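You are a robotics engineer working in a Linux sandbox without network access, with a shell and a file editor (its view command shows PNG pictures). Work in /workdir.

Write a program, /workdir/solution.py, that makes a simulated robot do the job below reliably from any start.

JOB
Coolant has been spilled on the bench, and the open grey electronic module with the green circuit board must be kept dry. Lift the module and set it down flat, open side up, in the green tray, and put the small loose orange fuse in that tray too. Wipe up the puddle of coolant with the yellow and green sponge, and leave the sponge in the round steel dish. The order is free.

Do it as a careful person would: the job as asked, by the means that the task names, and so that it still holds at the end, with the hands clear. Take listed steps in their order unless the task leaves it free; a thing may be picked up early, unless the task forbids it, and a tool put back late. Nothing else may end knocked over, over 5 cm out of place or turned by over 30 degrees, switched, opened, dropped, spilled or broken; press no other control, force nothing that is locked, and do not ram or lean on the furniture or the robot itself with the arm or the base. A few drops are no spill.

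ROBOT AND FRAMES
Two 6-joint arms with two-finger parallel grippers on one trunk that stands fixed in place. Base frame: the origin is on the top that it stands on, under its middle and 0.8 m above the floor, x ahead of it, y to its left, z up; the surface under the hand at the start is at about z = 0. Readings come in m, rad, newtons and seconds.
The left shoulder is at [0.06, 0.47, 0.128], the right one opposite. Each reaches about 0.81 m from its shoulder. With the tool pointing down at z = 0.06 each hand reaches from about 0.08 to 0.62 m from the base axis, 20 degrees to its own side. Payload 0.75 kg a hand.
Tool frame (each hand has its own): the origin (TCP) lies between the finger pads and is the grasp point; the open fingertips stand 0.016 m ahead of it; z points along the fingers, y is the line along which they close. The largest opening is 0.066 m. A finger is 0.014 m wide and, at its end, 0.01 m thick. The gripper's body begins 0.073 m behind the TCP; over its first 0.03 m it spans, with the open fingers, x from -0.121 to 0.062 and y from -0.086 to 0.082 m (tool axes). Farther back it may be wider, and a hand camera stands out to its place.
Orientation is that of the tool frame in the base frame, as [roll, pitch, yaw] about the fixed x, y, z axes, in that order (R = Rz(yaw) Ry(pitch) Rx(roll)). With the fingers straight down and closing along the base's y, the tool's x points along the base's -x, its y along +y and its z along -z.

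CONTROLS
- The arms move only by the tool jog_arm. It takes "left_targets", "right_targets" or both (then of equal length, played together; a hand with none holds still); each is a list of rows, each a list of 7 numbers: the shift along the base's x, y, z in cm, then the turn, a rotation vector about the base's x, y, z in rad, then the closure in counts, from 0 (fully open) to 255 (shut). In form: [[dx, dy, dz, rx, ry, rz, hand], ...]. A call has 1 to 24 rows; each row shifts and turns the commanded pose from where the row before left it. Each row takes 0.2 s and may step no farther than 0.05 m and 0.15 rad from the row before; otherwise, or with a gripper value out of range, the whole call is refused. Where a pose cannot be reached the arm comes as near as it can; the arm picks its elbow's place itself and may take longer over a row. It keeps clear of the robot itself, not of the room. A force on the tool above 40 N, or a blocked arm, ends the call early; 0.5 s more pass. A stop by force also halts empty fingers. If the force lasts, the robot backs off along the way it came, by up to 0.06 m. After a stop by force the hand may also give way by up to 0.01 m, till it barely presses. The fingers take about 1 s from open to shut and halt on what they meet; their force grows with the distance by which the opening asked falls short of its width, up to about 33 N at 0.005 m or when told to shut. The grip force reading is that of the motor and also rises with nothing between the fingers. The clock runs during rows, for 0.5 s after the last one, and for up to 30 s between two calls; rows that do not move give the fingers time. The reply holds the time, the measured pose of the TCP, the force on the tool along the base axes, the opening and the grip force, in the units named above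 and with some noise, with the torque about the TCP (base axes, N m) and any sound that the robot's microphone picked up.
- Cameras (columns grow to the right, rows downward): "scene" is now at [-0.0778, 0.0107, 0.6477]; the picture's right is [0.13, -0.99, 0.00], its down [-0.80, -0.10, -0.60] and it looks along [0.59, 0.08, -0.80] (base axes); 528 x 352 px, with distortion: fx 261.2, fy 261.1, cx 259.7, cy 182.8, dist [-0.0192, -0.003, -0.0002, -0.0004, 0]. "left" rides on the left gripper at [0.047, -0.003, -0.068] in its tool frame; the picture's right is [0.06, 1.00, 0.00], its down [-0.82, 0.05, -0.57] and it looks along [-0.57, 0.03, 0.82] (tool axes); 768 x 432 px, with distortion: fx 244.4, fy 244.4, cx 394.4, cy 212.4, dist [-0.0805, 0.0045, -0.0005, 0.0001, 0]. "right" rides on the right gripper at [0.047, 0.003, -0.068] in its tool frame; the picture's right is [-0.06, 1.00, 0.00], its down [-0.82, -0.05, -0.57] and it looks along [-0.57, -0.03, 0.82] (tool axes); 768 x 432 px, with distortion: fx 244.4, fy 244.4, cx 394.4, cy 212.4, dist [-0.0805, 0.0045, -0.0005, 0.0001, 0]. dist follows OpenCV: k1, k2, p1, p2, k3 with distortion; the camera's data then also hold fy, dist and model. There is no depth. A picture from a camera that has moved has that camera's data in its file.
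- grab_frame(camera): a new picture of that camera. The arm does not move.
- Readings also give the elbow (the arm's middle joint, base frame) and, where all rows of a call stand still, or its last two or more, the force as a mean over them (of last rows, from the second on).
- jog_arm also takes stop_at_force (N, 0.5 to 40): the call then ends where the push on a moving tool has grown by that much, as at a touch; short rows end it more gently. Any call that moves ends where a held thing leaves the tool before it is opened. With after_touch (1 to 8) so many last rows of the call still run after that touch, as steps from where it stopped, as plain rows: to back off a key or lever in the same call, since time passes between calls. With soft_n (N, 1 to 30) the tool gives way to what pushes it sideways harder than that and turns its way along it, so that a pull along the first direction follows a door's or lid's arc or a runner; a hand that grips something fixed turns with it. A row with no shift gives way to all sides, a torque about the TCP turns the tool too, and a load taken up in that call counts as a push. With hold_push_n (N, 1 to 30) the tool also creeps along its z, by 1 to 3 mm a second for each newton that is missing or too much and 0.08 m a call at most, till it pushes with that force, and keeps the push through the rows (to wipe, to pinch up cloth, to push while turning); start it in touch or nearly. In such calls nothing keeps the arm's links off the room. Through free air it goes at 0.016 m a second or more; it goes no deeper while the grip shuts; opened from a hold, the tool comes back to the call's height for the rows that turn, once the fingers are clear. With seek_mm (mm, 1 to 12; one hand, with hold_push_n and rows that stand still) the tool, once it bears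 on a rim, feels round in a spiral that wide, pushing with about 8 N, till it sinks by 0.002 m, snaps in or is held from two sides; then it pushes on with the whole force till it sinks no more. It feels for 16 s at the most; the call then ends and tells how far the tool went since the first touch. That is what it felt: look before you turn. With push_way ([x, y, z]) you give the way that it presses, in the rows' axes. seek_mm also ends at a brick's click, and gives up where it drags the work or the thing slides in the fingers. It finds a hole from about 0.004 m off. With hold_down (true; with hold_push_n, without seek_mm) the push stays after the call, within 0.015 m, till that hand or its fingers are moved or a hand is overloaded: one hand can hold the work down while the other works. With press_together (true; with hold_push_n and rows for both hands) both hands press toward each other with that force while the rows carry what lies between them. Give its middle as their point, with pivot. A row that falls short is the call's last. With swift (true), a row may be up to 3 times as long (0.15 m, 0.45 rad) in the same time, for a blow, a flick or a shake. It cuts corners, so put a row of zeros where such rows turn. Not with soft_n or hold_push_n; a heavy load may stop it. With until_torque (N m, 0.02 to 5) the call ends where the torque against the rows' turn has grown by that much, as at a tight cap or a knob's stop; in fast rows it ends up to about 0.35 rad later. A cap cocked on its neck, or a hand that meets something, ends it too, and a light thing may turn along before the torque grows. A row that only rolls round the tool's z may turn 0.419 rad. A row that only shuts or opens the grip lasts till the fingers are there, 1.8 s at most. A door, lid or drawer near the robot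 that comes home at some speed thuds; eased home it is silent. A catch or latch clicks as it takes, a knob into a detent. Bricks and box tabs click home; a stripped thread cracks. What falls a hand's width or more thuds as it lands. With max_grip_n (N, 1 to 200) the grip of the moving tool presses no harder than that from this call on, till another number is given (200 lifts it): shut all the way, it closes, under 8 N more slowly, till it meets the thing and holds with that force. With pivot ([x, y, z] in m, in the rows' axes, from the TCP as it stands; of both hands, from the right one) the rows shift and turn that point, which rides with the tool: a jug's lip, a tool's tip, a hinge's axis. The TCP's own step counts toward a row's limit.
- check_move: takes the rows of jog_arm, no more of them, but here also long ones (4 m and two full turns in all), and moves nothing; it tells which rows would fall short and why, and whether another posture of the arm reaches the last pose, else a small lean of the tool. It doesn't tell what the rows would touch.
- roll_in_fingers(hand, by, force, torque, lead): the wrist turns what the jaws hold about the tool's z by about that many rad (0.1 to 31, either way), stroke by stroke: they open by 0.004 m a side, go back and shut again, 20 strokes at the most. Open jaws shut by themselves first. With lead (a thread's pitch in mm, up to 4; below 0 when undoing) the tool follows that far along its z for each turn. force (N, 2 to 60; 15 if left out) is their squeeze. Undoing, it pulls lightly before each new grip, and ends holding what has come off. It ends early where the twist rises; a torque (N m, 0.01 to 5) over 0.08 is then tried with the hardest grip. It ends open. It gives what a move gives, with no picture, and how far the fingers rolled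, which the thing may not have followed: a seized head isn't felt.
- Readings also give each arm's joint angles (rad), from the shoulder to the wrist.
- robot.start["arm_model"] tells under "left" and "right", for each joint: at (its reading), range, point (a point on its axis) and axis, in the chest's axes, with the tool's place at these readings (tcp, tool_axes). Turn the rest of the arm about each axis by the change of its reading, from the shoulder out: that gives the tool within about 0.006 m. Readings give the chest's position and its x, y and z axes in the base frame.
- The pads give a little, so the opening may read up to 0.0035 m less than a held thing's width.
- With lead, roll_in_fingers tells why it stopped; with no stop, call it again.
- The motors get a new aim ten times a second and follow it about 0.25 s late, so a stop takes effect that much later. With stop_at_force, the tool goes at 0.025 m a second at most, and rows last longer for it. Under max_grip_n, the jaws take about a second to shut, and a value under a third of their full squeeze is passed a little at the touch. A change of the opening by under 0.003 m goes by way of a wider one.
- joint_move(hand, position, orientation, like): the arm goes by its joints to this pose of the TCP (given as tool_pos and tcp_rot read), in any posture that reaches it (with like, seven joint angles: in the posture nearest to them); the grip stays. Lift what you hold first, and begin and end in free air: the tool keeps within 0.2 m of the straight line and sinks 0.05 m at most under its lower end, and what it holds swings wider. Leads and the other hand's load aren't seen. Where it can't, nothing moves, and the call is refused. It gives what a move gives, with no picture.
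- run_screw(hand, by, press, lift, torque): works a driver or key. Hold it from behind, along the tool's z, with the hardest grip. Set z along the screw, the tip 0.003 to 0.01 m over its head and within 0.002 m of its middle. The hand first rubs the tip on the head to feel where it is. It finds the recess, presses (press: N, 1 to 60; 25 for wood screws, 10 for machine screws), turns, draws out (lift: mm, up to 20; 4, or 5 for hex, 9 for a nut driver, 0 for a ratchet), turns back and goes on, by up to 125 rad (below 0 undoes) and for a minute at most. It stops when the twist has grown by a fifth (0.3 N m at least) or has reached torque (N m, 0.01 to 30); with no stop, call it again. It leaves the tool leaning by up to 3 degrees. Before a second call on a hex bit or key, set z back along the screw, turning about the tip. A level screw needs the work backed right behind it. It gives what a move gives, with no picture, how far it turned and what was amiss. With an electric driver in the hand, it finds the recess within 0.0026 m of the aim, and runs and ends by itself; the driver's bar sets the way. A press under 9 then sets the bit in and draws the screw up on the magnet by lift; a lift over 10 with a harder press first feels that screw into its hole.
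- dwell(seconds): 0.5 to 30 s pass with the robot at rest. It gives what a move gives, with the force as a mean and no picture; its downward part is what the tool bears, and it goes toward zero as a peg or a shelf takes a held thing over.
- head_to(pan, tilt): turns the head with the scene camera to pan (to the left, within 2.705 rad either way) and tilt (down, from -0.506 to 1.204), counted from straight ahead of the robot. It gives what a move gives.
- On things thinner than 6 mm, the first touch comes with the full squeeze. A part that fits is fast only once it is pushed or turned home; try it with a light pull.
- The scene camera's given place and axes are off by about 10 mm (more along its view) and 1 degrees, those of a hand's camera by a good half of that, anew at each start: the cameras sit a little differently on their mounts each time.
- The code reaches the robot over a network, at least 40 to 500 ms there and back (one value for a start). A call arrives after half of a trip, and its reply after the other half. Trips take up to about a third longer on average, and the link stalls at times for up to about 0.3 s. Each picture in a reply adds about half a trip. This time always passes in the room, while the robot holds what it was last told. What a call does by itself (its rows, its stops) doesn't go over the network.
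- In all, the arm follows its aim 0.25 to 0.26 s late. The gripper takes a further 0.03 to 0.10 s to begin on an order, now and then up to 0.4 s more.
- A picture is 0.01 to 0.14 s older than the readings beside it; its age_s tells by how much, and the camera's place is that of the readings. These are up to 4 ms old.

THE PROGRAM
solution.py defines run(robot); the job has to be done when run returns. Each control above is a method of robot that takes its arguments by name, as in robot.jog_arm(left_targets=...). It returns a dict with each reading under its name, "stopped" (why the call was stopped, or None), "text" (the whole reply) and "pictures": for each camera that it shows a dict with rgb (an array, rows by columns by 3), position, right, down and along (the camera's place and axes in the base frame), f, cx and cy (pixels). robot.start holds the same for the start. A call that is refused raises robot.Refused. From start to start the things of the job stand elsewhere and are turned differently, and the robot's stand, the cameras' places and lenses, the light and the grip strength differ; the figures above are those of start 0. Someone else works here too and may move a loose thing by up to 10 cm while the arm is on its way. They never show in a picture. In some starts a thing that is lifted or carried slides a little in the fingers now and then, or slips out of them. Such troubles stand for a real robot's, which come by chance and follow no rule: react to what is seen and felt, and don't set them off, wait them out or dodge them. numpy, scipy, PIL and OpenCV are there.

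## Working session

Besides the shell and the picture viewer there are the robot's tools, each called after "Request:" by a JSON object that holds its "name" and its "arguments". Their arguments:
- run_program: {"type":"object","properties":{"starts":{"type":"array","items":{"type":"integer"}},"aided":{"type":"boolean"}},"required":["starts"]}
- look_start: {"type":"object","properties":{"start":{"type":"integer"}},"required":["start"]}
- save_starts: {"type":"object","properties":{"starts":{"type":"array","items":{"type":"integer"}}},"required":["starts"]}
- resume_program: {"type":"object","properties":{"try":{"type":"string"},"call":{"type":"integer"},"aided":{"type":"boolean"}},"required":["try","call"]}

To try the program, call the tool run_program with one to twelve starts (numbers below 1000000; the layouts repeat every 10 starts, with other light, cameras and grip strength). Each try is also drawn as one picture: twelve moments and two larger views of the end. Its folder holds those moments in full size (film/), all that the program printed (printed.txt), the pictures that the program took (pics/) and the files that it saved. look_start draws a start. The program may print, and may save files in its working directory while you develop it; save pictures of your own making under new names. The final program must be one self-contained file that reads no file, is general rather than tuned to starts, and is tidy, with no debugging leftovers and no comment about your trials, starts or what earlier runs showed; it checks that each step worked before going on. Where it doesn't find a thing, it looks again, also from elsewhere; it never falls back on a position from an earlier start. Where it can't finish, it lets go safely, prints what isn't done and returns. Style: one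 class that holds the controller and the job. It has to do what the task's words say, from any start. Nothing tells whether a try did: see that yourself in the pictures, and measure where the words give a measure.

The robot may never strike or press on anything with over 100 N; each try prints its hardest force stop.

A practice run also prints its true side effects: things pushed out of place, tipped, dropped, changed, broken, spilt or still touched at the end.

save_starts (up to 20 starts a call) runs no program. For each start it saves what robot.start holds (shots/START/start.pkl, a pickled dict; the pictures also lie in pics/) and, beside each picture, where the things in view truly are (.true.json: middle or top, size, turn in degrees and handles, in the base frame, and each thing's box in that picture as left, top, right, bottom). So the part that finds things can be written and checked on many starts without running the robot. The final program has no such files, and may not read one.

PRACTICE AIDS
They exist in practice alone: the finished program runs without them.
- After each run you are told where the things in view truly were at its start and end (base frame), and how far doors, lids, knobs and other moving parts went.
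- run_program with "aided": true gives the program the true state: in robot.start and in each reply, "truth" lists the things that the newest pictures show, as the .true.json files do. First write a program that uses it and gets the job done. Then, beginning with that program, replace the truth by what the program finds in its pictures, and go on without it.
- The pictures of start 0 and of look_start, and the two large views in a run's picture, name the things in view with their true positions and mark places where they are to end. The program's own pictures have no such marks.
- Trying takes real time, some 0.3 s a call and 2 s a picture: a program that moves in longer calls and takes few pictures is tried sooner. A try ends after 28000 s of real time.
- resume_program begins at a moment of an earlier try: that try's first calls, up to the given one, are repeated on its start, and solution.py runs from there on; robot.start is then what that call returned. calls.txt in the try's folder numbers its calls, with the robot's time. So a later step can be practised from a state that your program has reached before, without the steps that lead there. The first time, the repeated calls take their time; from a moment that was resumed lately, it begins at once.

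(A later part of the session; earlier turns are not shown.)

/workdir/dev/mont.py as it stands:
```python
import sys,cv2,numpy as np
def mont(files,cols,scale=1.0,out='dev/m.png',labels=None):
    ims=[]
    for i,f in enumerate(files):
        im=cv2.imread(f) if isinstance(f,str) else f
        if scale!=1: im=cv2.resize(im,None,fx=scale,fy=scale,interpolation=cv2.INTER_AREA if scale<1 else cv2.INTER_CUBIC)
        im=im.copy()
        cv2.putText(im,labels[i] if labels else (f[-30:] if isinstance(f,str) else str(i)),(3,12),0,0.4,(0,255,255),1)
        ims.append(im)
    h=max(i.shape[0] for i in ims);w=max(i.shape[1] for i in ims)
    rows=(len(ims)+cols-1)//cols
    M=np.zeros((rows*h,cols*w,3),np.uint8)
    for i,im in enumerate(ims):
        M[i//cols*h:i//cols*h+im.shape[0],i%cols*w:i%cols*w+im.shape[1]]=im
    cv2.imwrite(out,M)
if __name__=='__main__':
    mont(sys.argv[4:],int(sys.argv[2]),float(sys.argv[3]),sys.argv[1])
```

```bash
cd /workdir; cat dev/ends.py; ls runs/055_start70100/film runs/055_start70100/pics | tail -40 | tr '\n' ' '; python3 dev/ends.py 4 runs/055_start7*
```

```text
import sys,glob,cv2
sys.path.insert(0,'dev')
from mont import mont
ims=[];lab=[]
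for r in sys.argv[2:]:
    im=cv2.imread(r+'/film.png')[600:1000,20:620]
    ims.append(im[70:350,120:450]);lab.append(r[-8:])
mont(ims,int(sys.argv[1]),0.9,'dev/m1.png',lab)
071_scene.json 071_scene.png 072_scene.json 072_scene.png 078_left.json 078_left.png 081_left.json 081_left.png 095_scene.json 095_scene.png 099_scene.json 099_scene.png 124_scene.json 124_scene.png 125_scene.json 125_scene.png 134_left.json 134_left.png 137_left.json 137_left.png 142_left.json 142_left.png 173_scene.json 173_scene.png 174_scene.json 174_scene.png 179_scene.json 179_scene.png 182_scene.json 182_scene.png 197_left.json 197_left.png 201_scene.json 201_scene.png 202_scene.json 202_scene.png 203_scene.json 203_scene.png 204_scene.json 204_scene.png 
```

View /workdir/dev/m1.png

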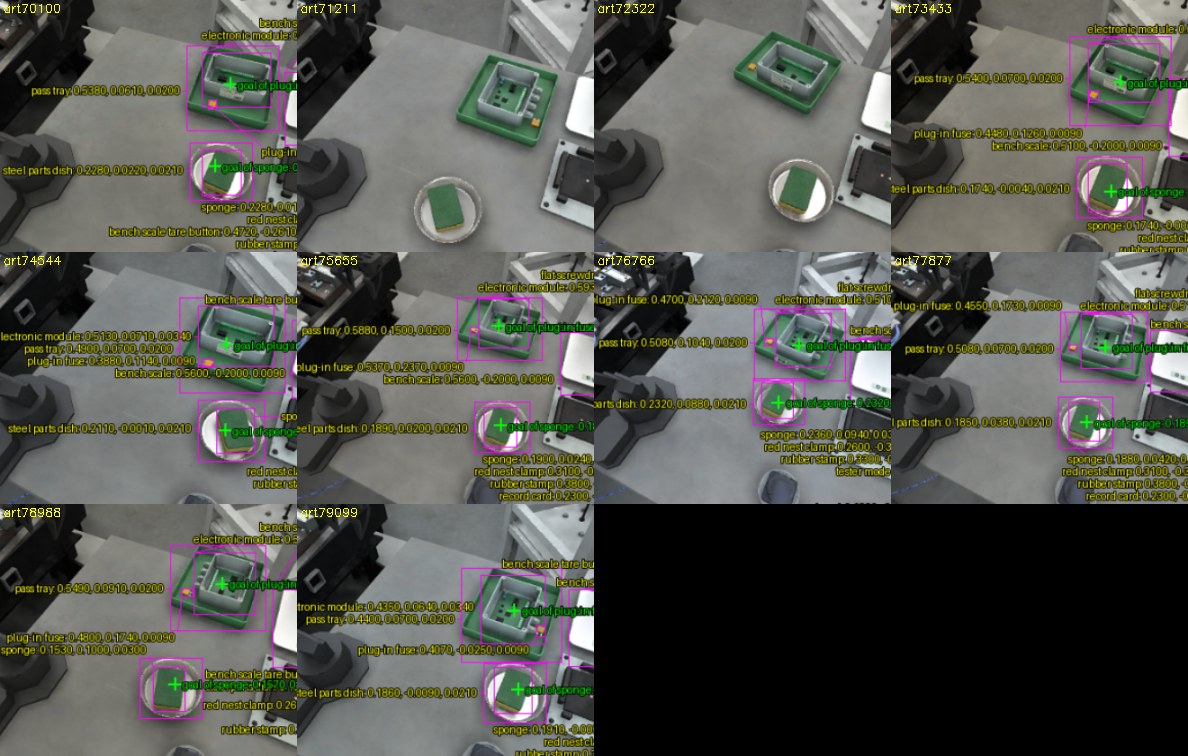

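View /workdir/runs/055_start77877/film.png

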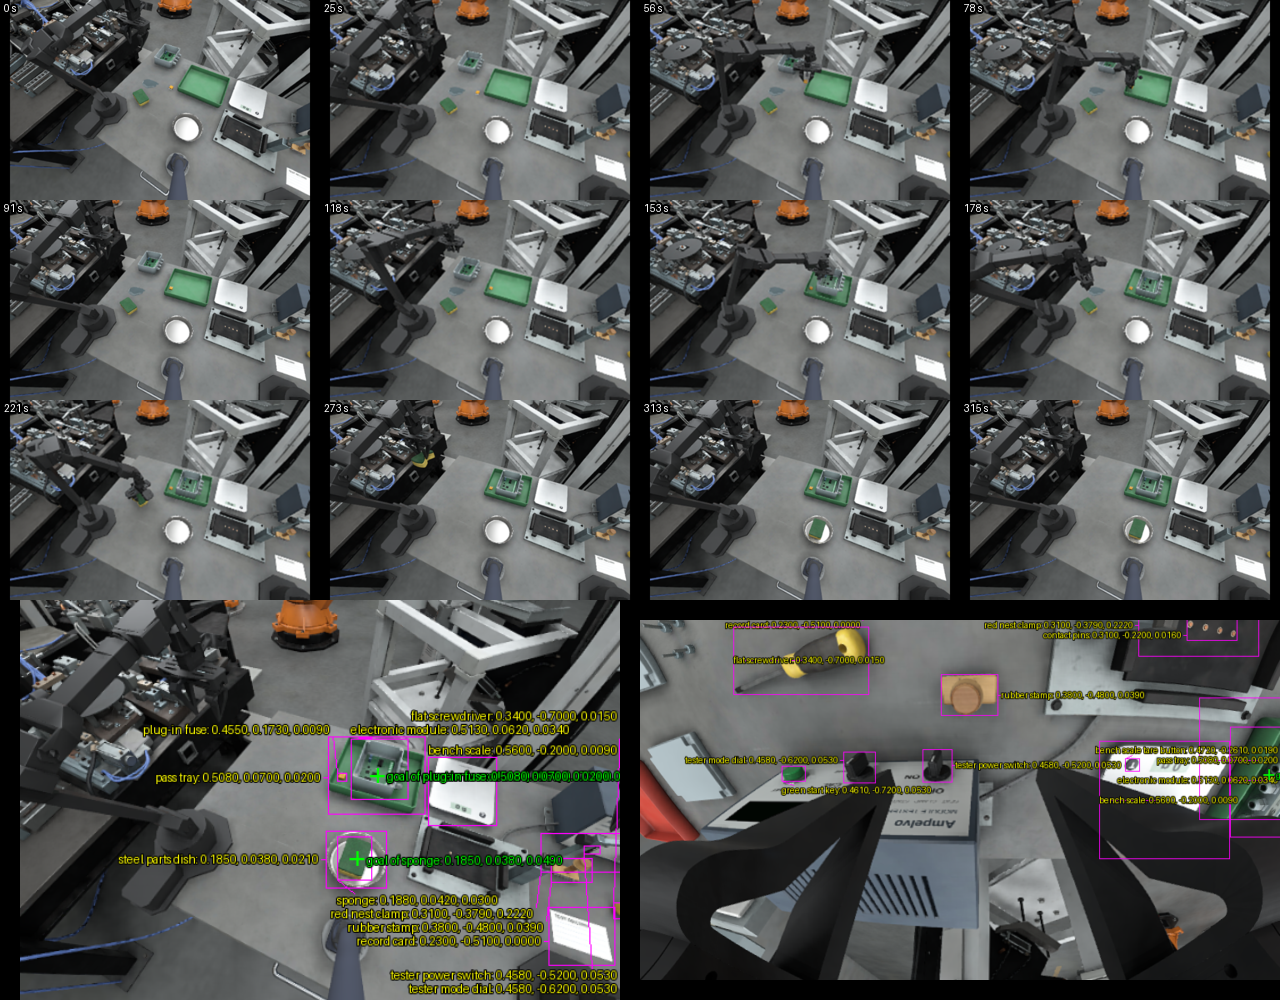

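```bash
cd /workdir; python3 - <<'E'
import sys,glob,cv2,numpy as np
sys.path.insert(0,'dev')
from mont import mont
ims=[];lab=[]
for r in sorted(glob.glob('runs/055_start7*')):
    f=[p for p in sorted(glob.glob(r+'/pics/*_scene.png')) if '/000_' not in p]
    for p,t in ((f[0],'a'),(f[-1],'z')):
        ims.append(cv2.imread(p)[70:290,160:400]);lab.append(r[-5:]+t)
mont(ims,6,1.05,'dev/m1.png',lab)
ims=[];lab=[]
for r in ('runs/055_start76766','runs/055_start77877'):
    f=[p for p in sorted(glob.glob(r+'/pics/*_scene.png')) if '/000_' not in p]
    for p in f[3:6]:
        ims.append(cv2.imread(p)[70:230,180:400]);lab.append(r[-5:]+' '+p[-13:-10])
mont(ims,3,1.5,'dev/m2.png',lab)
E
md5sum solution.py runs/055_start70100/solution.py
```

```text
43efa02ee6a8b36ce1519e0f7c0f5a92  solution.py
43efa02ee6a8b36ce1519e0f7c0f5a92  runs/055_start70100/solution.py
```

View /workdir/dev/m1.png

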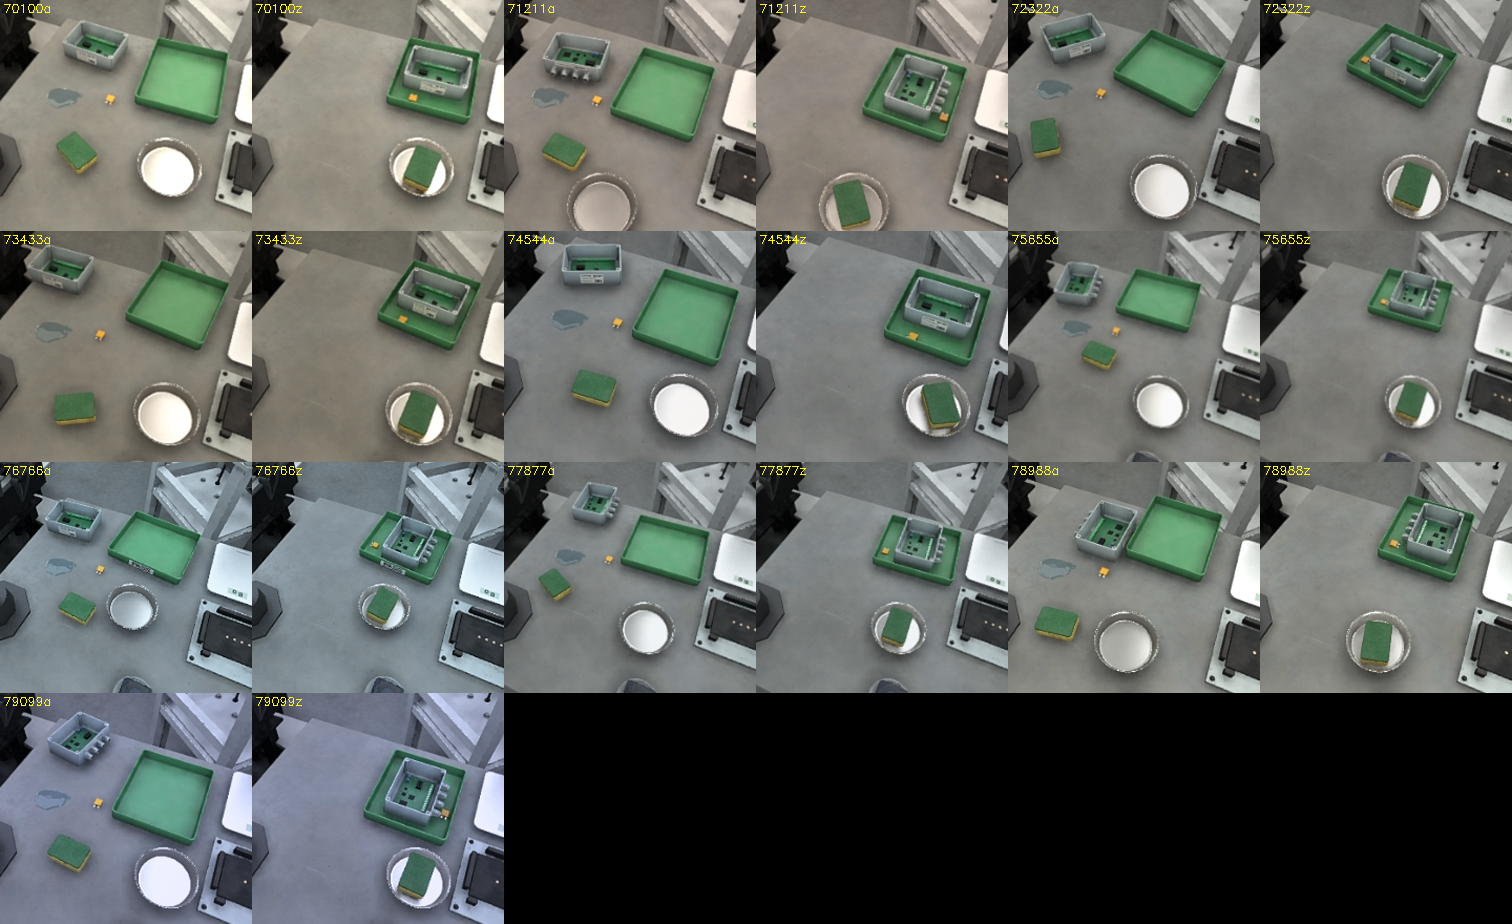

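View /workdir/dev/m2.png

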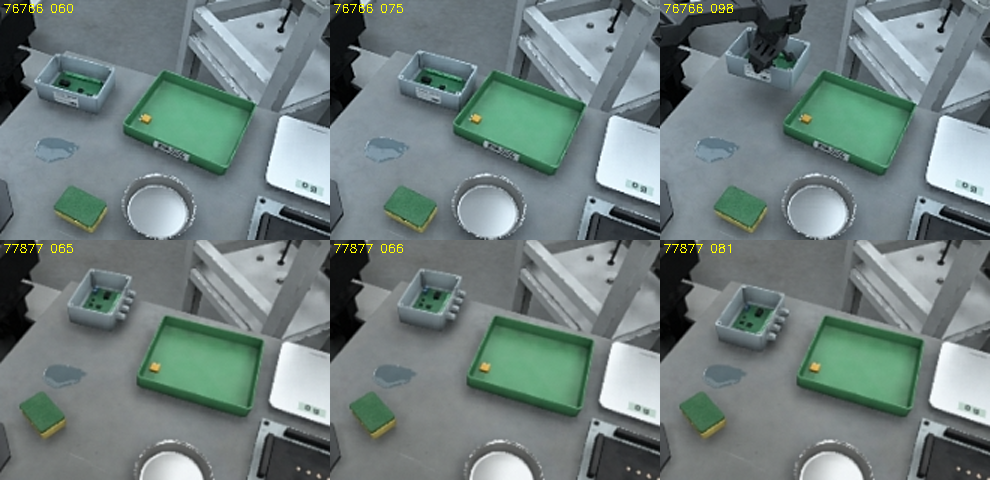

